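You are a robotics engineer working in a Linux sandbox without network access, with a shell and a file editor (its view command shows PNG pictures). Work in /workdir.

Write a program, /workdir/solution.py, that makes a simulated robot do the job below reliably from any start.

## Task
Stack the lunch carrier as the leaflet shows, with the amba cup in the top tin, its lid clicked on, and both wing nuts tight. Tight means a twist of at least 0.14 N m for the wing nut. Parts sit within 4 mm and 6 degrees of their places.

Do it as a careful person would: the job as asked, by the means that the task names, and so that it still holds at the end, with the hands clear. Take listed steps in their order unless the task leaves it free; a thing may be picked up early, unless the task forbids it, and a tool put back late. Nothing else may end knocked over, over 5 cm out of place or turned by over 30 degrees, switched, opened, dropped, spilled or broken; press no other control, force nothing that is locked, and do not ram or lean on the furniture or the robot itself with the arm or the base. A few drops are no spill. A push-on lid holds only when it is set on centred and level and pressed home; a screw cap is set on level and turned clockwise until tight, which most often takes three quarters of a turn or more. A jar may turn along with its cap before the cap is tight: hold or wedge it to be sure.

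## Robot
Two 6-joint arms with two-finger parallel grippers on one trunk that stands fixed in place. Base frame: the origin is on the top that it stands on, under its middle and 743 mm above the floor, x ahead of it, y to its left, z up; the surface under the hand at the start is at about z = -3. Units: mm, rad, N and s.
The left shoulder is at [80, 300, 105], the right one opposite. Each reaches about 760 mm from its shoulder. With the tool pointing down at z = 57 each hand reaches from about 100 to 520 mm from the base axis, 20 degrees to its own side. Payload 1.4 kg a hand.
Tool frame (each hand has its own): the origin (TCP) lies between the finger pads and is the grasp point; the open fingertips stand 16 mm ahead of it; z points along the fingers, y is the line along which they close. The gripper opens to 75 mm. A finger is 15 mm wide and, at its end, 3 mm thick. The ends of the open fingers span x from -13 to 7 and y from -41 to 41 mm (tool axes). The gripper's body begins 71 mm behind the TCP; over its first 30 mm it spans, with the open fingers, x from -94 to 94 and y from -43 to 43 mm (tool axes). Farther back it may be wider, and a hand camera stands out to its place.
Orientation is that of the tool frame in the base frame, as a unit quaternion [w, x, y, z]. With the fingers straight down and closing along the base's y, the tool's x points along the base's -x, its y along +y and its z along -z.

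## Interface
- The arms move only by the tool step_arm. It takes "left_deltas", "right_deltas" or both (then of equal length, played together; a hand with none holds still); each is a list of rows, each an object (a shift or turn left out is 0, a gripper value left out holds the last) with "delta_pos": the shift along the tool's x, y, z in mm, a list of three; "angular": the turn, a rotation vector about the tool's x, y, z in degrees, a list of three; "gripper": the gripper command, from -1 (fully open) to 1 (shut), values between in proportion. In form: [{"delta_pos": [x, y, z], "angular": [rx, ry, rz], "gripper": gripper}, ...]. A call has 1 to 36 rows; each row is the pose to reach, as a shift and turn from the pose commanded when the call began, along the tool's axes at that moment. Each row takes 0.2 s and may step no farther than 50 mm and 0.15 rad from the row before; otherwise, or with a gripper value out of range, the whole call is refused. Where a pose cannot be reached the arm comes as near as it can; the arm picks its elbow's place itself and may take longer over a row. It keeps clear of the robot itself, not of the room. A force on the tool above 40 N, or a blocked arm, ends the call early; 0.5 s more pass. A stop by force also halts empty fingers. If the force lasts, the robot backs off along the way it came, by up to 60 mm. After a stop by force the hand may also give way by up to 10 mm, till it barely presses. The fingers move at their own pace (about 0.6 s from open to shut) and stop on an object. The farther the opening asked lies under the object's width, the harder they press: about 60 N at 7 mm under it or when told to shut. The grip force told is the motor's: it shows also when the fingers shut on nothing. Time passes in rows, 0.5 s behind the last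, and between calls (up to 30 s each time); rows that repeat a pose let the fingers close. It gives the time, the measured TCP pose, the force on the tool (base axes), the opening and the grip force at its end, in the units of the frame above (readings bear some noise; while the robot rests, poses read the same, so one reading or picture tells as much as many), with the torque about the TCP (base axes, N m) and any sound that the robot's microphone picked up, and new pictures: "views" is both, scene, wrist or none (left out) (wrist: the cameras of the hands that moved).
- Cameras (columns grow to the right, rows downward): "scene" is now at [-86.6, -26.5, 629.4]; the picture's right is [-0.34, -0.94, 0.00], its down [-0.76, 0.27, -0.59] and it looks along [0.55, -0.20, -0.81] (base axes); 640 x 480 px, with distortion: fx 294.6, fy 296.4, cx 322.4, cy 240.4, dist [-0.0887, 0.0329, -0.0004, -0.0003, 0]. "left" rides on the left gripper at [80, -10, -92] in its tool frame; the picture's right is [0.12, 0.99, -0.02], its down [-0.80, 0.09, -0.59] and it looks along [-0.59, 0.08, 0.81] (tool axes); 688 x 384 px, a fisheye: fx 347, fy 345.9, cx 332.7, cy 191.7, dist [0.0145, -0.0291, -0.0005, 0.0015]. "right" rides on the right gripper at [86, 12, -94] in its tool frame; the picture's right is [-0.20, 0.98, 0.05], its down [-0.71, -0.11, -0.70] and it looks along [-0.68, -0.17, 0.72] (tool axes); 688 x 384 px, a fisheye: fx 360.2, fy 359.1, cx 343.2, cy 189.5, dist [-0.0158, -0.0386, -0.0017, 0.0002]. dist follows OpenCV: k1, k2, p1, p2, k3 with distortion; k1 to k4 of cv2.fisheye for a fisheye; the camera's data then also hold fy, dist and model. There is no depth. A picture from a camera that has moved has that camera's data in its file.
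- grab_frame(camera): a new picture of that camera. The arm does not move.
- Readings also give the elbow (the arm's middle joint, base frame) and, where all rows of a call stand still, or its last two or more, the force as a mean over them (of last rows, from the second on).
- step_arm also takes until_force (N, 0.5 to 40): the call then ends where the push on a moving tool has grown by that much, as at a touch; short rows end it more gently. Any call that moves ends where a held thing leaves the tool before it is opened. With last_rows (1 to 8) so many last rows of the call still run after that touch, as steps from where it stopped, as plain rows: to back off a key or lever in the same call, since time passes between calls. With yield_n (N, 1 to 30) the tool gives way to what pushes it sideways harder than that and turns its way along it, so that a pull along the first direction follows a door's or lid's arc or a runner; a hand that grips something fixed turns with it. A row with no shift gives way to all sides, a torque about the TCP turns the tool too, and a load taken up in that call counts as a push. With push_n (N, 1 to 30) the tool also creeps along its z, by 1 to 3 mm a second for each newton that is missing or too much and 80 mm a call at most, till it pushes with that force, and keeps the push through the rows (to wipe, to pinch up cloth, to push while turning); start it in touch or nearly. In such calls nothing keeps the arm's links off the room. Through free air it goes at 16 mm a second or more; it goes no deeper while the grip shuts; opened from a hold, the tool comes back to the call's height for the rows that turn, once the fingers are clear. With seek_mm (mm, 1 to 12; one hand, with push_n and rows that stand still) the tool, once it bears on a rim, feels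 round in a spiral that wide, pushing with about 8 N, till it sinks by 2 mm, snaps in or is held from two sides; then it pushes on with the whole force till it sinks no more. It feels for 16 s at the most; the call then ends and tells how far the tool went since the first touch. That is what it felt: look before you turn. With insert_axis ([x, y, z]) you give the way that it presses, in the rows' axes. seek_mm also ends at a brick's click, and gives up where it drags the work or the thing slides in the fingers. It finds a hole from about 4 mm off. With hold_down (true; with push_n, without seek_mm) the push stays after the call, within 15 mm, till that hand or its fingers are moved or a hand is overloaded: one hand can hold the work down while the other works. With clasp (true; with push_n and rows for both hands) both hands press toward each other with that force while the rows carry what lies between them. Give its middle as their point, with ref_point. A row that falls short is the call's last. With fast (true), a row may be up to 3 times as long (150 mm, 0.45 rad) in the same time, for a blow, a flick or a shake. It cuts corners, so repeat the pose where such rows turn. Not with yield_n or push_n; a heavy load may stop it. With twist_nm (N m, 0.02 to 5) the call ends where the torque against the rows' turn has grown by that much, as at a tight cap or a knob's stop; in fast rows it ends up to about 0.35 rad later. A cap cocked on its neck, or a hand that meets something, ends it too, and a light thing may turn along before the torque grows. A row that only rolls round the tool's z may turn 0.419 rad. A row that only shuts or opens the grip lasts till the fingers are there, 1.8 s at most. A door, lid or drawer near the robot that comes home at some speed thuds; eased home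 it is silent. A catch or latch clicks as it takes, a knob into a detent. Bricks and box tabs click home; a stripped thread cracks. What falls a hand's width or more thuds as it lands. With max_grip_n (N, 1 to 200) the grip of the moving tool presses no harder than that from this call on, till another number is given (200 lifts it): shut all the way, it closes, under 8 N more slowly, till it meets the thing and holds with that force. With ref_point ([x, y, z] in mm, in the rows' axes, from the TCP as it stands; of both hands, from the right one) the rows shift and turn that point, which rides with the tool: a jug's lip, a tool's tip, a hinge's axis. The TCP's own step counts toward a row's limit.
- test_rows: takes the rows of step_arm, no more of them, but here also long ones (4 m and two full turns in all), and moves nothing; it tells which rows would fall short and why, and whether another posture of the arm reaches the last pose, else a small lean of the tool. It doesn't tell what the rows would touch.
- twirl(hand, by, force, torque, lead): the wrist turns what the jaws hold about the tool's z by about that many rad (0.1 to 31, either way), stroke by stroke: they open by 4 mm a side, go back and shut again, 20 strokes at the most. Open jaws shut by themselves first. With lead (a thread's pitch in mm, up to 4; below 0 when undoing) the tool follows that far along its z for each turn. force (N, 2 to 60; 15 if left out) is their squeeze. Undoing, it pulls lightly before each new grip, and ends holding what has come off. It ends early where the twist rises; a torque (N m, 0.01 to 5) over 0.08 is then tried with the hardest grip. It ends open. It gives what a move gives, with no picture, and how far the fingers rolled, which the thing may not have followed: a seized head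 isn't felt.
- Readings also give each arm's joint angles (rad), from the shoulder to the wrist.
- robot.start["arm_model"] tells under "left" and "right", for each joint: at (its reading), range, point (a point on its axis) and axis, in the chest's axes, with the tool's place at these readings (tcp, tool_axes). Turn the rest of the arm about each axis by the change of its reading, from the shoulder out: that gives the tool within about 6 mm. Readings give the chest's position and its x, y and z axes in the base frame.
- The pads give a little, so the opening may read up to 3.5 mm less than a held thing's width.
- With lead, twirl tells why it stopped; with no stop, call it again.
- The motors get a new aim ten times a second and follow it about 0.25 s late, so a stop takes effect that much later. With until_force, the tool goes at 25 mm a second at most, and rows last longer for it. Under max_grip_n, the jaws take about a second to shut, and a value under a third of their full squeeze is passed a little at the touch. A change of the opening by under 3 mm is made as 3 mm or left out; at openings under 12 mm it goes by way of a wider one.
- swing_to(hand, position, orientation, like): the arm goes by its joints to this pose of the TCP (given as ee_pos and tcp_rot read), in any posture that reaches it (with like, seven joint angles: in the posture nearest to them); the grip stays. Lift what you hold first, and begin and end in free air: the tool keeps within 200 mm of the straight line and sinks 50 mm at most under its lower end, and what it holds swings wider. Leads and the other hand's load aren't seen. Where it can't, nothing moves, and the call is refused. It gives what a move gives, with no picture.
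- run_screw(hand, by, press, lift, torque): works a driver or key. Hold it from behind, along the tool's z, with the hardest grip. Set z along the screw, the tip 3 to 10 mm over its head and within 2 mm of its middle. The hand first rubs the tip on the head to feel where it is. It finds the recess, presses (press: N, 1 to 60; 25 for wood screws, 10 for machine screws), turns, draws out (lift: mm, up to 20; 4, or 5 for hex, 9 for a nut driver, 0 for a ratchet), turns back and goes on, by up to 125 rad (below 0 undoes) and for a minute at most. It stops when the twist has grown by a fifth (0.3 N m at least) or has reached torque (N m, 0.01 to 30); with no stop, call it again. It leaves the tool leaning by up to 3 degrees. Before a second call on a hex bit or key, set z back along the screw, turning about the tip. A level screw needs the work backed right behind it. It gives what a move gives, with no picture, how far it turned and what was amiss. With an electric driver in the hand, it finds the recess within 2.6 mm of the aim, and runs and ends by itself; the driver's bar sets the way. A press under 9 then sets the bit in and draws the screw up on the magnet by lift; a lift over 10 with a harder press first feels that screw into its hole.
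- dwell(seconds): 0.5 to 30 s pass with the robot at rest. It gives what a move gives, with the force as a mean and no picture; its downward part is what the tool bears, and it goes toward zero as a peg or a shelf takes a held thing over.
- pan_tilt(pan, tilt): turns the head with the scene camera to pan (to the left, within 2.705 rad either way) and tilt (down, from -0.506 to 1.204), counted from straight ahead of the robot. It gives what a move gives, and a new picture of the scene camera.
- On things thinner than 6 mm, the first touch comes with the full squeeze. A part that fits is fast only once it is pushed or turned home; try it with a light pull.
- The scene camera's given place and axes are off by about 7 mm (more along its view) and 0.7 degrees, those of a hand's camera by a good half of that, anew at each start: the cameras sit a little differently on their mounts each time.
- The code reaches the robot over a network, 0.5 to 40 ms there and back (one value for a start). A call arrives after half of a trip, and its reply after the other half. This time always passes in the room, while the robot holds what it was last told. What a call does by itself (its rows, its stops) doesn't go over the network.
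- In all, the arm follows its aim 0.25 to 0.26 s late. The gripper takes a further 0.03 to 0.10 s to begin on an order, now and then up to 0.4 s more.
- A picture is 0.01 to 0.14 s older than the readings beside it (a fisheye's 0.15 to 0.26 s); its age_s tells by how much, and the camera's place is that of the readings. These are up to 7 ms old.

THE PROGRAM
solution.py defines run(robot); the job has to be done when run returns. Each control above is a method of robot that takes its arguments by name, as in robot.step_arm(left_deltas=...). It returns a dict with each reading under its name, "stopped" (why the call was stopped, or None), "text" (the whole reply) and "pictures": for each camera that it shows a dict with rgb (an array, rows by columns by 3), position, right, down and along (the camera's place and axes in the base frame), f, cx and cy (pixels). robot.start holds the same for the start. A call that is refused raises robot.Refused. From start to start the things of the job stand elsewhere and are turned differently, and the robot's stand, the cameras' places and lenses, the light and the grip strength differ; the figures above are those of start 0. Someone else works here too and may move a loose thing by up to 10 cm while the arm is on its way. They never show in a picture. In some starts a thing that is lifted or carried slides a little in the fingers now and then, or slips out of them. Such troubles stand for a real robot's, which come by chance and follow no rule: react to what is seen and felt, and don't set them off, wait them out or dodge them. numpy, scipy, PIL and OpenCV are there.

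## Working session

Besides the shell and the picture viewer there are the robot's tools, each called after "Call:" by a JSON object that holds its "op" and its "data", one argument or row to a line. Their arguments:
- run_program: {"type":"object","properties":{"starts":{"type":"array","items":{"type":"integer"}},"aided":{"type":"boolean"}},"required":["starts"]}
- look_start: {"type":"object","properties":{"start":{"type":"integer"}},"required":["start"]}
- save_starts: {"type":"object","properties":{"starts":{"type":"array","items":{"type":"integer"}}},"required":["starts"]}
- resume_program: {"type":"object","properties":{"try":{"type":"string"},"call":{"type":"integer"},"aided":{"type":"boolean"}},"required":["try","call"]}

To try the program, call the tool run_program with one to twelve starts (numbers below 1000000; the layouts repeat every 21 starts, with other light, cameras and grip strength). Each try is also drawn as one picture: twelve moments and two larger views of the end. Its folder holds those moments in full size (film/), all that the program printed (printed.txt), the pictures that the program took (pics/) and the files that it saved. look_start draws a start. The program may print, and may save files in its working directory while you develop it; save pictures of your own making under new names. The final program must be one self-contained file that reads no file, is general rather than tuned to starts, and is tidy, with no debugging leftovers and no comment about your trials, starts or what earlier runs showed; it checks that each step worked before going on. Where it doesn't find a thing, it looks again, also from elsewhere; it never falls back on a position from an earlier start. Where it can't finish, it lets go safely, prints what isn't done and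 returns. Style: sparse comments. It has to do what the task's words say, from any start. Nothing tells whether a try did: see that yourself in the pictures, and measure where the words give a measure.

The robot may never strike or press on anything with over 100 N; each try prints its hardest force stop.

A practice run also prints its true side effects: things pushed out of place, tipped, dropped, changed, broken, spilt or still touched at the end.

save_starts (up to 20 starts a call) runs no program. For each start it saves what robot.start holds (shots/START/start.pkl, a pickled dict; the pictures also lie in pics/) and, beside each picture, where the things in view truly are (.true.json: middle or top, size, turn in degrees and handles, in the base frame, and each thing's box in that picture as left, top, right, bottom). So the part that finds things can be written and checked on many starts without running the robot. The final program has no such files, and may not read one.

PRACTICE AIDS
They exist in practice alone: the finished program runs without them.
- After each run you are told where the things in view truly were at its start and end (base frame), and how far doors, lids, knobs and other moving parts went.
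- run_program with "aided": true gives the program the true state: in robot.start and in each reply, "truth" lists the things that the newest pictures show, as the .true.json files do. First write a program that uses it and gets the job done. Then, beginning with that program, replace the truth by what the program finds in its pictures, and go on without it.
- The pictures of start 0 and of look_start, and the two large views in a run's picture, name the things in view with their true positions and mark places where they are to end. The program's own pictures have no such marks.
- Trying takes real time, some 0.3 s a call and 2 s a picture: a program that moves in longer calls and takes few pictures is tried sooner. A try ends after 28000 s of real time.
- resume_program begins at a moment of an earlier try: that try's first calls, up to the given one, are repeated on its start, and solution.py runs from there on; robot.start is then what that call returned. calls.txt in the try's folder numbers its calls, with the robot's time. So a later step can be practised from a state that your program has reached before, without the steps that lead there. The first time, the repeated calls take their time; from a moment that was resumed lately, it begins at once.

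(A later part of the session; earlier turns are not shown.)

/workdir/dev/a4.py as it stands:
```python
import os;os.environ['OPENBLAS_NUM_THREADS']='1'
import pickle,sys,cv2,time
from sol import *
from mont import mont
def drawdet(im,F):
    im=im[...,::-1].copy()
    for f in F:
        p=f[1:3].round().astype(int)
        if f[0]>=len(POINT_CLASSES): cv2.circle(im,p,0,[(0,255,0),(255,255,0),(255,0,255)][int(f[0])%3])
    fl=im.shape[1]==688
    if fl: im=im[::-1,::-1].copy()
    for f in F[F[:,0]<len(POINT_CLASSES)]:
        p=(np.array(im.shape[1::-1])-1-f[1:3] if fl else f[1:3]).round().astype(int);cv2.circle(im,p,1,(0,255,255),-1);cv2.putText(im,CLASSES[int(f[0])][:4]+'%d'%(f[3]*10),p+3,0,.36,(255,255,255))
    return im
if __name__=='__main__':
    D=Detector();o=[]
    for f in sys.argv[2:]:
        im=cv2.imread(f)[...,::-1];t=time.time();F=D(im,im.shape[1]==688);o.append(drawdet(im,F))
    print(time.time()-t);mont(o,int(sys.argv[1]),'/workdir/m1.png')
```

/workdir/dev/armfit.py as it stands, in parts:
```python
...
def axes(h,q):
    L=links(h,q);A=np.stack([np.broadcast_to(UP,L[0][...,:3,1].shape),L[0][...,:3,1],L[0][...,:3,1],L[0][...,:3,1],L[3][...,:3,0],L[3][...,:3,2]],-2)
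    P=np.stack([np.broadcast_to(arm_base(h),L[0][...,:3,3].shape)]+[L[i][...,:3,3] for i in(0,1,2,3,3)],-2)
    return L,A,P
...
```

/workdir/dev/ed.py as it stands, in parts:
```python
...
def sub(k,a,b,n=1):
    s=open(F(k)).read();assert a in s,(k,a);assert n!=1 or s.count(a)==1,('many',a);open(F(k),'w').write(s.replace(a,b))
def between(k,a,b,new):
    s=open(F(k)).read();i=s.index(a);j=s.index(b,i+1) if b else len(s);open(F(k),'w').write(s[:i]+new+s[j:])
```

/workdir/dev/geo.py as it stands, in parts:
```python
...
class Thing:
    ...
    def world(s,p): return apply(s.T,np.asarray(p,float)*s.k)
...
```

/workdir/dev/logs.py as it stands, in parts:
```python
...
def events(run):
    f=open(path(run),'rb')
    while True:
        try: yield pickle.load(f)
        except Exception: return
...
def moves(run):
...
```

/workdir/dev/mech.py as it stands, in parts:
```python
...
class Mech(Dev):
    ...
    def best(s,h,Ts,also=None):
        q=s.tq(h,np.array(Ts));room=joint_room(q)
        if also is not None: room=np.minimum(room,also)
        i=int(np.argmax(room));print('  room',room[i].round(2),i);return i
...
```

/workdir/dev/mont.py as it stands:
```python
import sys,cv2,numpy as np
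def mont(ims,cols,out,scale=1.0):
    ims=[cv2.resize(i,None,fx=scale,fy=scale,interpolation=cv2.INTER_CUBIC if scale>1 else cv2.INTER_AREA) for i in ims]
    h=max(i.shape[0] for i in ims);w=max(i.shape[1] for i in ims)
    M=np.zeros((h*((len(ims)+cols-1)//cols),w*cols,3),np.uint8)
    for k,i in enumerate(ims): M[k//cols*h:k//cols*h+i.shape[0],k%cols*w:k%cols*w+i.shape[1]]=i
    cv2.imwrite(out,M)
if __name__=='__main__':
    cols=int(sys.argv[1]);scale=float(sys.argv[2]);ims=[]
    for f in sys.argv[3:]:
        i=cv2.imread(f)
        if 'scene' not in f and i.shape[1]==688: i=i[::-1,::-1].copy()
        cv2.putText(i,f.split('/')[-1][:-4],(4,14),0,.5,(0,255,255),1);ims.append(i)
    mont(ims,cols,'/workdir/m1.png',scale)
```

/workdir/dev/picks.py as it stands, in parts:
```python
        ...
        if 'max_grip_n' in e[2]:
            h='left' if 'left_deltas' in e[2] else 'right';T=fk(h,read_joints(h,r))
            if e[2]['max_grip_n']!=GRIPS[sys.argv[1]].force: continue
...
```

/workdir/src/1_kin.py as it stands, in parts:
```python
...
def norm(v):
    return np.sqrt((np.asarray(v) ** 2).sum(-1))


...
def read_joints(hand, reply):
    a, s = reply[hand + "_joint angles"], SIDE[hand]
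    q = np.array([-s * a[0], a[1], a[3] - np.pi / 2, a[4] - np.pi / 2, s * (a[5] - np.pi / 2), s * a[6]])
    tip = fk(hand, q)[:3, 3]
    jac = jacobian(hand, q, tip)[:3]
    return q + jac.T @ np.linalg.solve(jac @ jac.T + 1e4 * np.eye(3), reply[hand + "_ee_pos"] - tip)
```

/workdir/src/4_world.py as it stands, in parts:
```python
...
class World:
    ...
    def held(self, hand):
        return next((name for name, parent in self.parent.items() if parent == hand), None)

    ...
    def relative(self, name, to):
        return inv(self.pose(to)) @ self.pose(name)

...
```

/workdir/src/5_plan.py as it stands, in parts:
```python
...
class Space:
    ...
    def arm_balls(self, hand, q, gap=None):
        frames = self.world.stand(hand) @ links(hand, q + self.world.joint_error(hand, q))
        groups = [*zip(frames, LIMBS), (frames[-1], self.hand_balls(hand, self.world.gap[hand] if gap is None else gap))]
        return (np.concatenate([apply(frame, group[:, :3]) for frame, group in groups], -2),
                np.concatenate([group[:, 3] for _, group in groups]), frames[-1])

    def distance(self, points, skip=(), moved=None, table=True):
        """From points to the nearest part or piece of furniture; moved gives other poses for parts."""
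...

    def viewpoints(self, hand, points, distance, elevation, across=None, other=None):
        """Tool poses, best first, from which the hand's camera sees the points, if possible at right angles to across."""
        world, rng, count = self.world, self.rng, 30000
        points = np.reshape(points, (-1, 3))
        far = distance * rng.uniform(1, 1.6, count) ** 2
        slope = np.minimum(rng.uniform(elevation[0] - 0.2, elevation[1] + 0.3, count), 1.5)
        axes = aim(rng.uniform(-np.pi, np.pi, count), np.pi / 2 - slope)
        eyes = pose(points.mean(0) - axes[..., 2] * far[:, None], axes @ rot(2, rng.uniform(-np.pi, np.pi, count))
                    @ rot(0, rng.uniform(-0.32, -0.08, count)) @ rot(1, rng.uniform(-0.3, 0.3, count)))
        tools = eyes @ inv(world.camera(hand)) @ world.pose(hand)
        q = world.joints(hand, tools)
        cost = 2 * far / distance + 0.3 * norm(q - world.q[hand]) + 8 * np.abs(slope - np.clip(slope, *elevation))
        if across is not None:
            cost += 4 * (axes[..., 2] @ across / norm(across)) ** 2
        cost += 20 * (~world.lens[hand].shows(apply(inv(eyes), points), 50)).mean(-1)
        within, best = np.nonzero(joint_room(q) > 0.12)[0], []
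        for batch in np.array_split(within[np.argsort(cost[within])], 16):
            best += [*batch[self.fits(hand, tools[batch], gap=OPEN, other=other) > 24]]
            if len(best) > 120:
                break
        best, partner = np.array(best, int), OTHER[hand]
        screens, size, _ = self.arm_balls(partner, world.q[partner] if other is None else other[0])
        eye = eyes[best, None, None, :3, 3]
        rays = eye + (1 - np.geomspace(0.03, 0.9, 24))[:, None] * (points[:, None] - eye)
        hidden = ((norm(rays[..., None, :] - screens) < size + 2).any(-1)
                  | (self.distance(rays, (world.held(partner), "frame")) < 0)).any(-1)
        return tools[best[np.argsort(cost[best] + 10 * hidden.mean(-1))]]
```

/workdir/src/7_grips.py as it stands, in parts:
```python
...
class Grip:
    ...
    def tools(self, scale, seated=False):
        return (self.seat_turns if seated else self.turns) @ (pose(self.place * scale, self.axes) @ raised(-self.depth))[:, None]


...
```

```bash
cd /workdir/dev; python3 view.py 030.53 2 mdz 115 116 324 325; cat snap.py; cat logs.py
```

```text
"""Free fit of one logged picture against the truth."""
from logs import *
from h import NAMES,MID
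import sol
RAW_SEE=sys.modules['h']._see
class Snap(World):
    def __init__(s,shot,found,cam_sigma):
        s.cam=shot['cam'];s.lens={s.cam:Lens({**shot['pic'],'rgb':np.zeros((480,640,0) if s.cam=='scene' else (384,688,0))})};s.detect=lambda *a:found
        s.gap={h:shot['reply'][h+'_finger_gap'] for h in SIDE};s.parent=dict(shot['parent']);s.local=dict(shot['poses']);s.C=shot['camera'];s.board_points=np.zeros((0,3))
        b={'scale':[.002],'table':[.1],'cam':cam_sigma,'shake':np.ones(6)};s.listed=set()
        for n,T in s.local.items():
            if n in SIDE: b[n]=spread(1.5,.01) if n==s.cam else spread(5,.03);continue
            c=apply(T,MID[n]*shot['scale']*UP);t=[t for t in shot['truth'] if NAMES.get(t['name'])==n.split()[-1] and norm(c-t['centre'])<(12 if n=='block' else 2.5)]
            if t: s.listed.add(n);k=.003 if t[0]['tilt']==0 else .03;b[n]=spread(.35,(k,k,.006))
            else: b[n]=spread(3,.03)
            if n=='block': b[n]=spread(6,.1)
        ends=np.cumsum([len(v) for v in b.values()]);s.slot={k:slice(e-len(v),e) for (k,v),e in zip(b.items(),ends)}
        s.x=np.zeros(ends[-1]);s.x[:2]=shot['scale'],shot['table'];s.cov=np.diag(np.concatenate(list(b.values()))**2)
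    def camera(s,name,x=None):
        x=s.x if x is None else x
        return s.C@shifted(pose(),x[...,s.slot['cam']])
    def pose(s,name,x=None):
        x=s.x if x is None else x
        if name==s.cam: return s.camera(name,x)@inv(s.C)@shifted(s.local[name],x[...,s.slot[name]])
        M=raised(MID.get(name,0)*s.scale);return shifted(s.local[name]@M,x[...,s.slot[name]])@inv(M)
    def discover(s,*a): pass
    def reconsider(s,*a): pass
    def fit(s): s.seen=RAW_SEE(s,s.cam,s.pic);return s
def refit(shot,found):
    best=None
    for k in (1,3,8):
        sh=shot
        for it in range(2):
            s=Snap(sh,found,spread(3,.015)*(k if it==0 else 1));s.pic={**shot['pic'],'rgb':None};s.fit();sh={**sh,'camera':s.camera(s.cam),'poses':{**sh['poses'],**({s.cam:s.pose(s.cam)} if s.cam in SIDE else {})}}
        s.score=sum(s.seen.values());s.shot=sh
        if best is None or s.score>best.score+.5: best=s
        if k==1 and s.score>7: break
    return best
def detections(run,Z,tag='a'):
    f='/tmp/data/det/%s_%s.pkl'%(run,tag);os.makedirs('/tmp/data/det',exist_ok=True)
    if os.path.exists(f): return pickle.load(open(f,'rb'))
    D=Detector();o={s['n']:D(dec(s['pic'])['rgb'],s['cam']!='scene') for s in Z};pickle.dump(o,open(f,'wb'));return o
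if __name__=='__main__':
  import time
  for run in sys.argv[1:]:
    t=time.time();Z=shots(run);F=detections(run,Z);print(len(Z),time.time()-t);out=[]
    for sh in Z:
        if sh['cam']=='scene': continue
        s=refit(sh,F[sh['n']]);c=s.slot['cam'];prior=np.diag(1/spread(3,.015)**2);info=np.linalg.inv(s.cov[c,c])-prior
        out.append(dict(n=sh['n'],cam=sh['cam'],C0=s.C,x=s.x[c],info=info,grad=(info+prior)@s.x[c],score=s.score,parts=sum(v>1 for v in s.seen.values()),told=camera_pose(sh['pic']),reply={k:v for k,v in sh['reply'].items() if k not in('pictures','truth')},held=[n for n,p in sh['parent'].items() if p==sh['cam']],poses=sh['poses'],old=sh['camera']))
    pickle.dump(out,open('/tmp/data/det/%s_cams.pkl'%run,'wb'));print(time.time()-t)
import os;os.environ['OPENBLAS_NUM_THREADS']='1'
import pickle,glob,cv2,sys
from sol import *
np.set_printoptions(precision=2,suppress=True,linewidth=190)
def path(run):
    a=str(run).split('.');return sorted(glob.glob('/tmp/data/logs/%03d_start%s.pkl'%(int(a[0]),a[1] if len(a)>1 else '*')))[0]
def events(run):
    f=open(path(run),'rb')
    while True:
        try: yield pickle.load(f)
        except Exception: return
def dec(p): return {**p,'rgb':cv2.imdecode(p['rgb'],1)}
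def shots(run):
    n=-1;out=[];last=None
    for e in events(run):
        if e[0]=='n': n=e[1]
        if e[0]=='call':
            n+=1;r=e[3]
            if 'left_ee_pos' in r: last=r
        if e[0]=='see': out.append(dict(n=n,cam=e[1],pic=r['pictures'][e[1]],truth=r.get('truth'),reply=last,**e[2]))
    return out
def load(name):
    return pickle.load(open('/tmp/data/ckpt/%s.pkl'%name,'rb'))
def moves(run):
    cmd={};out=[]
    for e in events(run):
        if e[0]=='cmd': cmd=dict(e[1])
        if e[0]!='call' or 'left_ee_pos' not in e[3]: continue
        _,name,kw,r=e
        if name=='swing_to': cmd[kw['hand']]=pose(kw['position'],Rotation.from_quat(np.roll(kw['orientation'],-1)).as_matrix())
        for h in SIDE:
            if kw.get(h+'_deltas') and h in cmd:
                row=kw[h+'_deltas'][-1];q=read_joints(h,r);cmd[h]=cmd[h]@pose(row['delta_pos'],turn(np.radians(row['angular'])))
                if r['stopped']: cmd[h]=fk(h,q);continue
                tau=jacobian(h,q,fk(h,q)[:3,3]).T@np.r_[np.multiply(r[h+'_contact_force'],1e-3),r[h+'_moment']]
                out.append(dict(hand=h,q=q,qc=ik(h,cmd[h]),tau=tau,r=r))
    return out
```

View /workdir/m1.png

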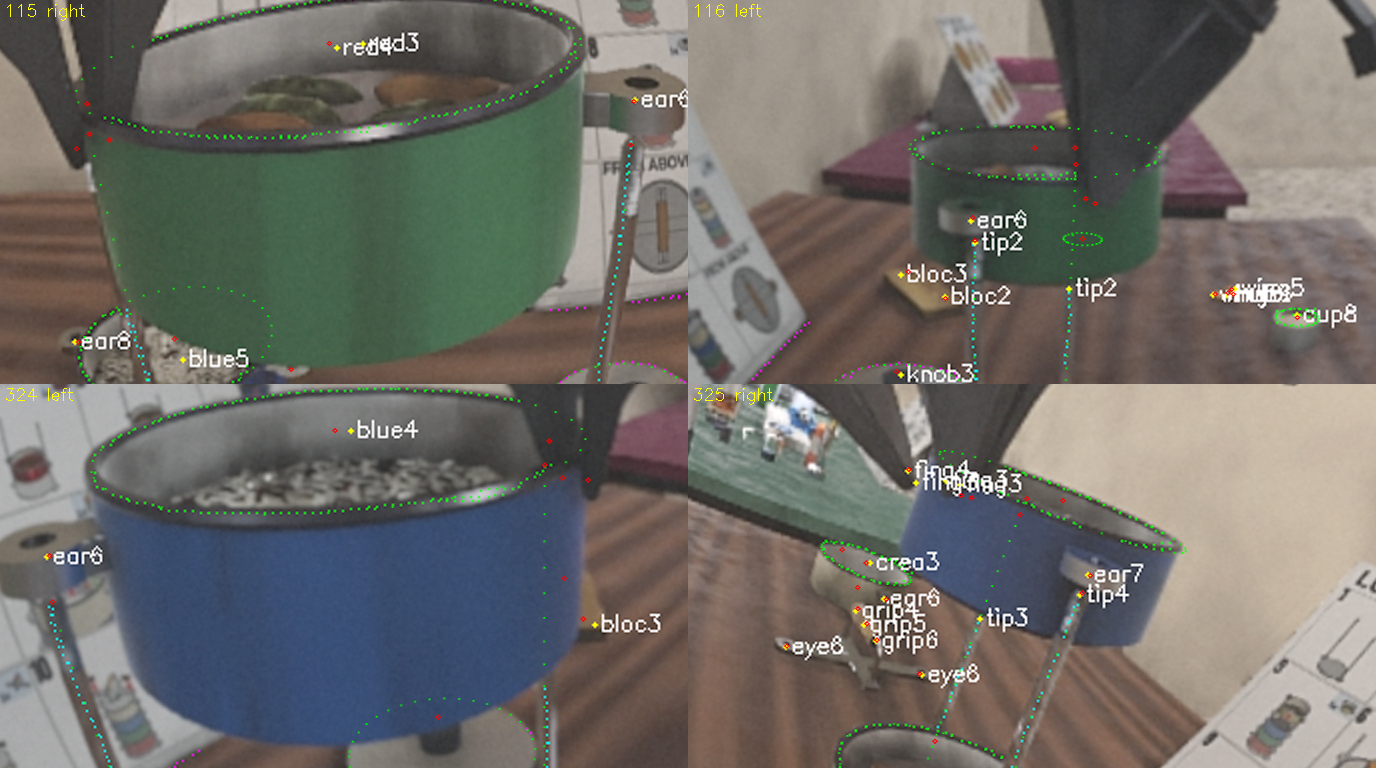

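```bash
cd /workdir; cat runs/0{26,27,28,29,30}_start*/trace.txt | grep -a -o 'heard.*' | sed 's/[0-9.]\+/N/g' | cut -c1-70 | sort | uniq -c | sort -rn | head; grep -a -n 'thud' runs/030_start*/trace.txt | cut -c1-150; grep -a -A400 'thud' runs/030_start57/trace.txt | grep -a -E 'TROUBLE|locate|inspect|jaws.* 0 |-> [0-9]' -A0 | grep -v '^--' | cut -c1-120 | head -40; grep -a -A3 ' \.*inspect' runs/030_start57/trace.txt | grep -a see\  | cut -c1-140 | tail -12
```

```text
     25 heard: snap
      3 heard: thud
      1 heard: thud | stopped in row N (right hand): the held thing left the t
runs/030_start57/trace.txt:2022:1364 1610.9 .....! step_arm  heard: thud
1364 1610.9 .... -> 43.2
1367 1612.7 .locate second nut None
1386 1639.6 ...jaws right 0 max_grip_n=200
1387 1641.1 ... -> 17.7
1395 1648.9 ...jaws left 0 max_grip_n=200
1396 1650.4 ... -> 4.6
1398 1652.7 ... -> 44.4
1401 1654.0 ...TROUBLE the fingers missed the second nut
1402 1655.5 ... -> 44.6
1409 1673.2 .locate second nut the fingers missed the second nut
1409 1673.2 ..inspect [335.   57.6 218.6] 160 (0.6,1.1)
1411 1677.3 ..inspect [335.1  57.4 218.6] 220 (0.6,1.1)
1433 1709.2 ...jaws right 0 max_grip_n=200
1434 1710.7 ... -> 17.7
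1446 1721.4 ...jaws left 0 max_grip_n=200
1447 1722.7 ... -> 2.8
1449 1725.0 ... -> 44.4
1452 1726.3 ...TROUBLE the fingers missed the second nut
1453 1727.8 ... -> 44.6
1460 1745.6 .locate second nut the fingers missed the second nut
1460 1745.6 ..inspect [336.4  57.  218.6] 160 (0.6,1.1)
1462 1749.5 ..inspect [336.8  57.1 218.6] 220 (0.6,1.1)
1481 1780.8 ...jaws right 0 max_grip_n=200
1482 1782.7 ... -> 17.7
1496 1797.1 ...jaws left 0 max_grip_n=200
1497 1798.4 ... -> 0
1499 1800.9 ... -> 44.4
1502 1802.2 ...TROUBLE the fingers missed the second nut
1503 1803.7 ... -> 44.6
1510 1821.5 .locate second nut the fingers missed the second nut
1510 1821.5 ..inspect [335.8  57.6 218.6] 160 (0.6,1.1)
1512 1825.4 ..inspect [336.5  57.3 218.6] 220 (0.6,1.1)
1531 1855.9 ...jaws right 0 max_grip_n=200
1532 1857.4 ... -> 17.7
1540 1870.1 .....TROUBLE the left arm fell short
1541 1871.3 ... -> 44.6
1548 1890.0 .locate second nut the left arm fell short
1560 1907.5 ...jaws right 0 max_grip_n=200
1561 1909.4 ... -> 17.7
1567 1922.9 .....TROUBLE out of reach
1409 1673.2 ...go_and_see left [335.   57.6 218.6] 160 (0.6,1.1)
1411 1677.3 ...see left frame:2.1 red:0.6 green:0.7 blue:0.6 cream:0.8 lid:0.9 handl:0.8 nut:0.6 | frame[-4.5  0.8  0.5  0.9] second nut[ -2
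1411 1677.3 ...go_and_see left [335.1  57.4 218.6] 220 (0.6,1.1)
1413 1679.3 ...see left frame:3.2 red:0.3 green:0.7 blue:0.7 cream:1.0 lid:1.2 handl:0.9 nut:2.1 | frame[-4.6  0.7  0.4  0.7] second nut[ -2
1460 1745.6 ...go_and_see left [336.4  57.  218.6] 160 (0.6,1.1)
1462 1749.5 ...see left frame:2.3 red:0.5 green:0.5 blue:0.6 cream:1.2 lid:1.5 | frame[-3.7  0.4  0.4  0.2] second nut[ 185.7 -111.9    8.6 
1462 1749.5 ...go_and_see left [336.8  57.1 218.6] 220 (0.6,1.1)
1464 1751.7 ...see left frame:2.8 red:0.4 green:0.5 blue:0.6 cream:0.8 lid:1.9 nut:1.5 | frame[-3.4  0.7  0.5 -0.1] second nut[ 186.3 -111.7
1510 1821.5 ...go_and_see left [335.8  57.6 218.6] 160 (0.6,1.1)
1512 1825.4 ...see left frame:3.3 red:0.4 green:0.6 blue:0.4 cream:0.6 lid:1.5 handl:0.6 nut:1.9 block:0.6 | frame[-3.7  0.8  0.5  0.2] seco
1512 1825.4 ...go_and_see left [336.5  57.3 218.6] 220 (0.6,1.1)
1514 1827.7 ...see left frame:3.2 green:0.5 blue:0.4 cream:1.6 lid:2.0 handl:0.3 nut:1.1 | frame[-3.8  0.8  0.5  0.4] second nut[ 186.1 -106
```

```bash
cd /workdir/dev; cat ed.py; python3 - <<'EOF'
from ed import *
sub(5,'''elevation, across=None, other=None):
        """Tool poses, best first, from which the hand's camera sees the points, if possible at right angles to across."""''','''elevation, sights=(), other=None):
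        """Tool poses, best first, from which the hand's camera sees the points, if possible across these lines of sight."""''')
sub(5,'''        if across is not None:
            cost += 4 * (axes[..., 2] @ across / norm(across)) ** 2
''','''        cost += sum(6 * (axes[..., 2] @ sight / norm(sight)) ** 4 for sight in sights)
''')
between(5,'''        best, partner = np.array(best, int), OTHER[hand]''','''hidden.mean(-1))]]''','''        best, partner = np.array(best, int), OTHER[hand]
        screens, size, tool = self.arm_balls(partner, world.q[partner] if other is None else other[0])
        load = {name: tool @ world.relative(name, partner) for name in [world.held(partner)] if name}
        ways = eyes[best, None, None, :3, 3] - points[:, None]
        rays = points[:, None] + np.geomspace(10, distance - 20, 24)[:, None] * ways / norm(ways)[..., None]
        hidden = np.c_[(norm(rays[..., None, :] - screens) < size + 2).any((-1, -2)),
                       (self.distance(rays, ("frame", *NUTS), load) < 0).any(-1)]
        return tools[best[np.argsort(cost[best] + 20 * hidden.mean(-1))]]''')
EOF
tail -22 ../src/5_plan.py; sed -n '/^12[12][0-9] /p' ../runs/030_start44/trace.txt | cut -c1-170 | head -50
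```

```text
import glob
def F(k): return glob.glob('/workdir/src/%s_*.py'%k)[0] if isinstance(k,int) else '/workdir/dev/'+k
def sub(k,a,b,n=1):
    s=open(F(k)).read();assert a in s,(k,a);assert n!=1 or s.count(a)==1,('many',a);open(F(k),'w').write(s.replace(a,b))
def between(k,a,b,new):
    s=open(F(k)).read();i=s.index(a);j=s.index(b,i+1) if b else len(s);open(F(k),'w').write(s[:i]+new+s[j:])
        axes = aim(rng.uniform(-np.pi, np.pi, count), np.pi / 2 - slope)
        eyes = pose(points.mean(0) - axes[..., 2] * far[:, None], axes @ rot(2, rng.uniform(-np.pi, np.pi, count))
                    @ rot(0, rng.uniform(-0.32, -0.08, count)) @ rot(1, rng.uniform(-0.3, 0.3, count)))
        tools = eyes @ inv(world.camera(hand)) @ world.pose(hand)
        q = world.joints(hand, tools)
        cost = 2 * far / distance + 0.3 * norm(q - world.q[hand]) + 8 * np.abs(slope - np.clip(slope, *elevation))
        cost += sum(6 * (axes[..., 2] @ sight / norm(sight)) ** 4 for sight in sights)
        cost += 20 * (~world.lens[hand].shows(apply(inv(eyes), points), 50)).mean(-1)
        within, best = np.nonzero(joint_room(q) > 0.12)[0], []
        for batch in np.array_split(within[np.argsort(cost[within])], 16):
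            best += [*batch[self.fits(hand, tools[batch], gap=OPEN, other=other) > 24]]
            if len(best) > 120:
                break
        best, partner = np.array(best, int), OTHER[hand]
        screens, size, tool = self.arm_balls(partner, world.q[partner] if other is None else other[0])
        load = {name: tool @ world.relative(name, partner) for name in [world.held(partner)] if name}
        ways = eyes[best, None, None, :3, 3] - points[:, None]
        rays = points[:, None] + np.geomspace(10, distance - 20, 24)[:, None] * ways / norm(ways)[..., None]
        hidden = np.c_[(norm(rays[..., None, :] - screens) < size + 2).any((-1, -2)),
                       (self.distance(rays, ("frame", *NUTS), load) < 0).any(-1)]
        return tools[best[np.argsort(cost[best] + 20 * hidden.mean(-1))]]hidden.mean(-1))]]

1210 1376.0 ....see left frame:0.7 handl:0.2 secon:1.8 | frame[ 2.4  1.3 -0.2 -2. ] second nut[ 1.3  1.7 -1.4 10.7]
1211 1376.0 ....see right frame:3.2 red:0.7 green:0.7 blue:0.5 cream:1.7 lid:2.6 handl:0.8 nut:2.6 secon:1.1 block:1.0 | frame[ 2.4  1.4 -0.2 -1.9] second nut[ 1.2  1.4 -
1211 1376.0 ....nudge left [-18.3   2.6   1.2  -0.    0.1   0. ] [379.2  91.5 198.4] [0.5 0.5 1.5 0.  0.  0.2]
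1213 1377.4 ....see left frame:0.7 lid:0.3 handl:0.3 secon:1.8 | frame[ 2.4  1.3 -0.2 -1.9] second nut[ 1.1  1.4 -1.5 10.8]
1214 1377.4 ....see right frame:3.2 red:0.7 green:0.7 blue:0.5 cream:1.7 lid:2.6 handl:0.8 nut:2.6 secon:1.2 block:1.1 | frame[ 2.4  1.3 -0.2 -1.8] second nut[ 1.1  1.2 -
1214 1377.4 ....nudge left [-18.4   2.7   1.3  -0.    0.1   0. ] [379.2  91.3 198.3] [0.5 0.5 1.5 0.  0.  0.2]
1216 1378.8 ....see left frame:0.7 lid:0.3 handl:0.3 secon:1.8 | frame[ 2.4  1.3 -0.3 -1.8] second nut[ 1.   1.1 -1.4 10.8]
1217 1378.8 ....see right frame:3.2 red:0.7 green:0.7 blue:0.5 cream:1.7 lid:2.5 handl:0.8 nut:2.6 secon:1.2 block:1.1 | frame[ 2.3  1.3 -0.3 -1.8] second nut[ 1.   1.  -
1217 1378.8 ....nudge left [-18.4   2.8   1.2  -0.    0.1   0. ] [379.1  91.1 198.3] [0.5 0.5 1.5 0.  0.  0.2]
1219 1380.2 ....see left frame:0.7 cream:0.2 lid:0.3 handl:0.3 secon:1.8 | frame[ 2.3  1.2 -0.3 -1.7] second nut[ 0.9  0.9 -1.4 10.9]
1220 1380.2 ....see right frame:3.2 red:0.7 green:0.7 blue:0.5 cream:1.7 lid:2.5 handl:0.8 nut:2.5 secon:1.2 block:1.0 | frame[ 2.3  1.2 -0.3 -1.7] second nut[ 0.9  0.8 -
1220 1380.2 ....nudge left [-18.4   2.9   1.2  -0.    0.1   0. ] [379.   91.  198.3] [0.5 0.5 1.5 0.  0.  0.2]
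1222 1381.6 ....see left frame:0.7 lid:0.2 handl:0.3 secon:1.8 | frame[ 2.3  1.2 -0.3 -1.7] second nut[ 0.8  0.7 -1.3 10.9]
1223 1381.6 ....see right frame:3.2 red:0.7 green:0.7 blue:0.5 cream:1.7 lid:2.5 handl:0.8 nut:2.5 secon:1.2 block:1.0 | frame[ 2.3  1.2 -0.3 -1.7] second nut[ 0.8  0.7 -
1223 1381.6 ....nudge left [-18.4   2.9   1.1  -0.    0.1   0. ] [378.9  90.9 198.4] [0.5 0.5 1.5 0.  0.  0.2]
1225 1383.0 ....see left frame:0.7 cream:0.2 handl:0.3 secon:1.8 | frame[ 2.3  1.2 -0.3 -1.6] second nut[ 0.7  0.6 -1.2 11. ]
1226 1383.0 ....see right frame:3.2 red:0.7 green:0.7 blue:0.5 cream:1.7 lid:2.4 handl:0.8 nut:2.6 secon:1.3 block:1.0 | frame[ 2.3  1.1 -0.3 -1.6] second nut[ 0.7  0.6 -
1226 1383.0 ....nudge left [-18.4   3.    1.   -0.    0.1   0. ] [378.8  90.8 198.5] [0.5 0.5 1.5 0.  0.  0.2]
1228 1384.4 ....see left frame:0.7 lid:0.2 handl:0.5 secon:1.8 | frame[ 2.3  1.1 -0.3 -1.6] second nut[ 0.7  0.5 -1.2 11. ]
1229 1384.4 ....see right frame:3.2 red:0.7 green:0.7 blue:0.5 cream:1.6 lid:2.5 handl:0.8 nut:2.6 secon:1.3 block:1.0 | frame[ 2.2  1.1 -0.3 -1.6] second nut[ 0.7  0.4 -
1229 1384.4 ....nudge left [-18.5   3.    1.   -0.    0.1   0. ] [378.8  90.7 198.5] [0.5 0.5 1.5 0.  0.  0.2]
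```

```bash
cd /workdir/dev; python3 - <<'EOF'
from ed import *
sub(5,'hidden.mean(-1))]]hidden.mean(-1))]]','hidden.mean(-1))]]')
from logs import *
n=-1
for e in events('030.44'):
    if e[0]=='call':
        n+=1
        if 1150<n<1215 and e[1]=='step_arm' and 'left_deltas' in e[2]: print(n,read_joints('left',e[3]),e[3]['left_contact_force'],e[3]['left_finger_gap'])
        if n>1215: break
print(JOINT_LOW,JOINT_HIGH)
EOF
sed -n '/^11[5-9][0-9] /p' ../runs/030_start44/trace.txt | grep -a -v 'see ' | cut -c1-130 | head -40
```

```text
1151 [-0.18  0.24 -0.07 -0.2  -1.28 -1.63] [-1.9, -2.1, -1.4] 27.5
1154 [-0.18  0.24 -0.07 -0.19 -1.27 -1.63] [0.2, -0.6, -0.6] 27.5
1157 [-0.18  0.23 -0.07 -0.2  -1.28 -1.63] [-2.2, -2.8, -2.1] 27.5
1160 [-0.17  0.24 -0.07 -0.19 -1.28 -1.64] [-2.9, -2.1, -2.0] 27.5
1163 [-0.17  0.24 -0.07 -0.19 -1.28 -1.64] [1.9, -1.8, 0.3] 27.5
1166 [-0.17  0.24 -0.06 -0.19 -1.28 -1.64] [-2.8, -1.7, -2.2] 27.5
1169 [-0.17  0.23 -0.06 -0.2  -1.28 -1.64] [-2.5, -2.8, -2.7] 27.5
1172 [-0.17  0.23 -0.06 -0.2  -1.29 -1.64] [-3.1, -3.0, -2.4] 27.5
1175 [-0.17  0.24 -0.06 -0.19 -1.28 -1.64] [-0.6, -2.7, -0.9] 27.5
1178 [-0.18  0.23 -0.06 -0.2  -1.29 -1.63] [-1.2, -1.6, -1.0] 27.5
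1181 [-0.16  0.24 -0.02 -0.21 -1.34 -1.65] [1.3, -1.1, -1.0] 27.5
1184 [-0.16  0.24 -0.04 -0.2  -1.31 -1.67] [-2.3, -3.1, -2.0] 27.5
1187 [-0.17  0.23 -0.04 -0.2  -1.31 -1.67] [-1.5, -2.9, -2.2] 27.5
1188 [-0.15  0.22  0.03 -0.24 -1.38 -1.65] [1.8, -0.5, 1.3] 27.5
1191 [-0.15  0.25  0.   -0.21 -1.37 -1.73] [-1.1, -2.6, 0.5] 27.5
1194 [-0.14  0.26 -0.04 -0.2  -1.37 -1.77] [-5.4, -6.3, -4.0] 27.5
1197 [-0.14  0.26 -0.01 -0.2  -1.39 -1.76] [4.0, -1.6, 0.3] 27.5
1200 [-0.13  0.26 -0.02 -0.2  -1.4  -1.78] [-3.6, -6.5, -3.6] 27.5
1203 [-0.13  0.26 -0.02 -0.2  -1.4  -1.8 ] [-4.6, -5.9, -3.9] 27.5
1206 [-0.13  0.26 -0.02 -0.2  -1.4  -1.77] [-2.2, -3.5, -3.7] 27.5
1209 [-0.13  0.26 -0.02 -0.2  -1.4  -1.77] [-1.6, -5.5, -2.6] 27.5
1212 [-0.13  0.26 -0.02 -0.2  -1.4  -1.77] [-1.9, -4.4, -3.1] 27.5
[-2.58 -1.54 -1.54 -3.11 -1.54 -2.06] [ 2.58  2.06  1.48 -0.04  1.54  2.06]
1150 1340.7 ....nudge left [-1.9 -0.3  1.4 -0.   0.  -0. ] [366.   93.  197.9] [0.5 0.5 1.5 0.  0.  0.2]
1153 1342.1 ....nudge left [-3.3  0.5 -0.1 -0.   0.  -0. ] [367.2  92.2 199.5] [0.5 0.5 1.5 0.  0.  0.2]
1156 1343.5 ....nudge left [-3.4  0.2 -0.2 -0.   0.  -0. ] [367.1  92.5 199.5] [0.5 0.5 1.5 0.  0.  0.2]
1159 1345.0 ....nudge left [-3.8  0.7 -1.1 -0.   0.   0. ] [367.4  91.9 200.5] [0.5 0.5 1.5 0.  0.  0.2]
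1162 1346.4 ....nudge left [-3.9  0.7 -1.4 -0.   0.   0. ] [367.3  92.  200.8] [0.5 0.5 1.5 0.  0.  0.2]
1165 1347.8 ....nudge left [-3.2  0.8 -0.5 -0.   0.   0. ] [366.6  91.9 199.9] [0.5 0.5 1.5 0.  0.  0.2]
1168 1349.2 ....nudge left [-3.   0.3  0.  -0.   0.   0. ] [366.3  92.4 199.4] [0.5 0.5 1.5 0.  0.  0.2]
1171 1350.6 ....nudge left [-3.6  0.4  0.1 -0.   0.   0. ] [366.9  92.3 199.4] [0.5 0.5 1.5 0.  0.  0.2]
1174 1352.1 ....nudge left [-3.4  0.5  0.1 -0.1  0.   0. ] [366.7  92.1 199.4] [0.5 0.5 1.5 0.  0.  0.2]
1177 1353.5 ....nudge left [-3.4  0.4  0.1 -0.1  0.   0. ] [366.7  92.3 199.4] [0.5 0.5 1.5 0.  0.  0.2]
1180 1354.9 ....nudge left [-3.5  0.7 -0.2 -0.1  0.   0. ] [366.7  92.  199.6] [0.5 0.5 1.5 0.  0.  0.2]
1183 1356.3 ....nudge left [ 0.8  2.3  2.2 -0.  -0.   0. ] [362.8  90.5 197.2] [0.5 0.5 1.5 0.  0.  0.2]
1186 1357.8 ....nudge left [-3.9  0.6  0.3 -0.   0.   0. ] [367.1  92.4 199.2] [0.5 0.5 1.5 0.  0.  0.2]
1187 1359.2 ...slide left T[367. 108. 205.]/104 mm=3
1188 1361.1 ...entered second nut left fn
1190 1361.1 ... -> False
1190 1361.1 ...feel_round second nut left T[364.  93. 188.]/5
1191 1367.3 ...entered second nut left fn
1193 1367.3 ... -> False
1193 1367.3 ...slide left T[366. 109. 218.]/110 mm=5
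1194 1368.9 ...align second nut left fn 0.8
1196 1368.9 ....nudge left [-19.6   1.3  -2.8   0.    0.1   0. ] [381.3  92.6 202.3] [0.5 0.5 1.5 0.  0.  0.2]
1199 1370.3 ....nudge left [-15.7   1.6   3.6   0.    0.1   0. ] [377.4  92.4 196. ] [0.5 0.5 1.5 0.  0.  0.2]
```

```bash
cd /workdir/dev; python3 - <<'EOF'
from logs import *
np.set_printoptions(precision=3)
M=[m for m in moves('030.44') if m['hand']=='left' and 1330<m['r']['t']<1380]
for m in M[::2]: print(round(m['r']['t']),m['q'],m['qc']-m['q'],m['tau'].round(2))
print(M[-1]['r']['text'][-600:])
EOF
python3 view.py 030.44 2 m 1210 1211
```

```text
1331 [-0.181  0.282 -0.1   -0.183 -1.261 -1.698] [ 0.006  0.01   0.025  0.057 -0.012 -0.001] [-0.9  -0.62 -0.7  -0.41 -0.43 -0.31]
1339 [-0.18   0.239 -0.086 -0.183 -1.26  -1.616] [-0.005 -0.025  0.016  0.024 -0.001  0.023] [ 1.06 -0.06 -1.08 -0.89 -0.   -0.37]
1342 [-0.177  0.235 -0.068 -0.197 -1.276 -1.627] [-0.002 -0.006 -0.005  0.032 -0.022  0.001] [-1.03  0.1   0.4   0.07  0.04 -0.1 ]
1345 [-0.175  0.234 -0.067 -0.2   -1.285 -1.628] [-0.003 -0.004 -0.008  0.059 -0.016  0.001] [-1.31  0.24  0.54  0.04  0.11 -0.16]
1348 [-0.175  0.237 -0.065 -0.19  -1.285 -1.635] [-0.001 -0.007  0.013  0.05   0.002  0.006] [-0.17 -0.09 -0.63 -0.59 -0.16 -0.32]
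1351 [-0.174  0.234 -0.062 -0.199 -1.285 -1.635] [-0.001 -0.004 -0.007  0.062 -0.021  0.004] [-1.38  0.39  0.74  0.09  0.18 -0.15]
1354 [-0.174  0.236 -0.063 -0.194 -1.285 -1.641] [-0.    -0.008 -0.002  0.049 -0.002  0.014] [-0.96  0.   -0.02 -0.24 -0.09 -0.25]
1356 [-0.161  0.237 -0.018 -0.208 -1.341 -1.651] [ 0.008 -0.01   0.008  0.056 -0.023 -0.02 ] [-0.07  0.27 -0.17 -0.43  0.13 -0.26]
1359 [-0.165  0.233 -0.04  -0.2   -1.309 -1.67 ] [ 0.002 -0.005 -0.008  0.06  -0.003  0.001] [-1.21  0.31  0.44 -0.11  0.04 -0.22]
1367 [-0.145  0.245  0.005 -0.207 -1.369 -1.731] [-0.     0.001  0.018  0.053  0.01   0.002] [-1.01 -0.47 -0.26 -0.13 -0.34 -0.21]
1370 [-0.136  0.26  -0.015 -0.205 -1.389 -1.758] [-0.001 -0.012  0.008  0.131 -0.023 -0.003] [ 0.29 -0.19 -1.24 -1.16 -0.05 -0.72]
1373 [-0.133  0.262 -0.023 -0.203 -1.4   -1.799] [ 0.    -0.007 -0.001  0.132 -0.024  0.022] [-2.77  0.15  0.85 -0.13  0.23 -0.5 ]
1376 [-0.135  0.259 -0.018 -0.204 -1.4   -1.77 ] [ 0.001 -0.007 -0.007  0.132 -0.003  0.008] [-2.08  0.18  0.22 -0.44 -0.   -0.51]
1379 [-0.135  0.259 -0.018 -0.204 -1.4   -1.77 ] [ 0.001 -0.007 -0.008  0.133 -0.003  0.004] [-1.7   0.04  0.22 -0.38  0.09 -0.51]
.258, 0.0, 1.552, 1.367, 0.171, -1.77]
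left_elbow: [146.8, 288.0, 360.0]
right_ee_pos: [281.6, 19.1, 230.6]
right_tcp_rot: [0.254, 0.207, 0.928, 0.178]
right_contact_force: [2.9, 3.1, 3.2]
right_mean force: [2.32, 3.24, 3.32]
right_moment: [-0.03, 0.04, 0.06]
right_finger_gap: 75.1
right_grasp_force: 0.0
right_joint angles: [1.005, 0.04, 0.0, 1.459, 1.105, 1.918, 1.347]
right_elbow: [76.0, -274.0, 368.9]
left joints allow a turn about the tool's z of: [0.175, -4.014]
chest position: [-0.1, -0.1, 104.9]
chest axes: [[1.0, 0.0, 0.0], [0.0, 1.0, 0.0], [0.0, 0.0, 1.0]]
head pan, tilt: [0.262, 0.7]
```

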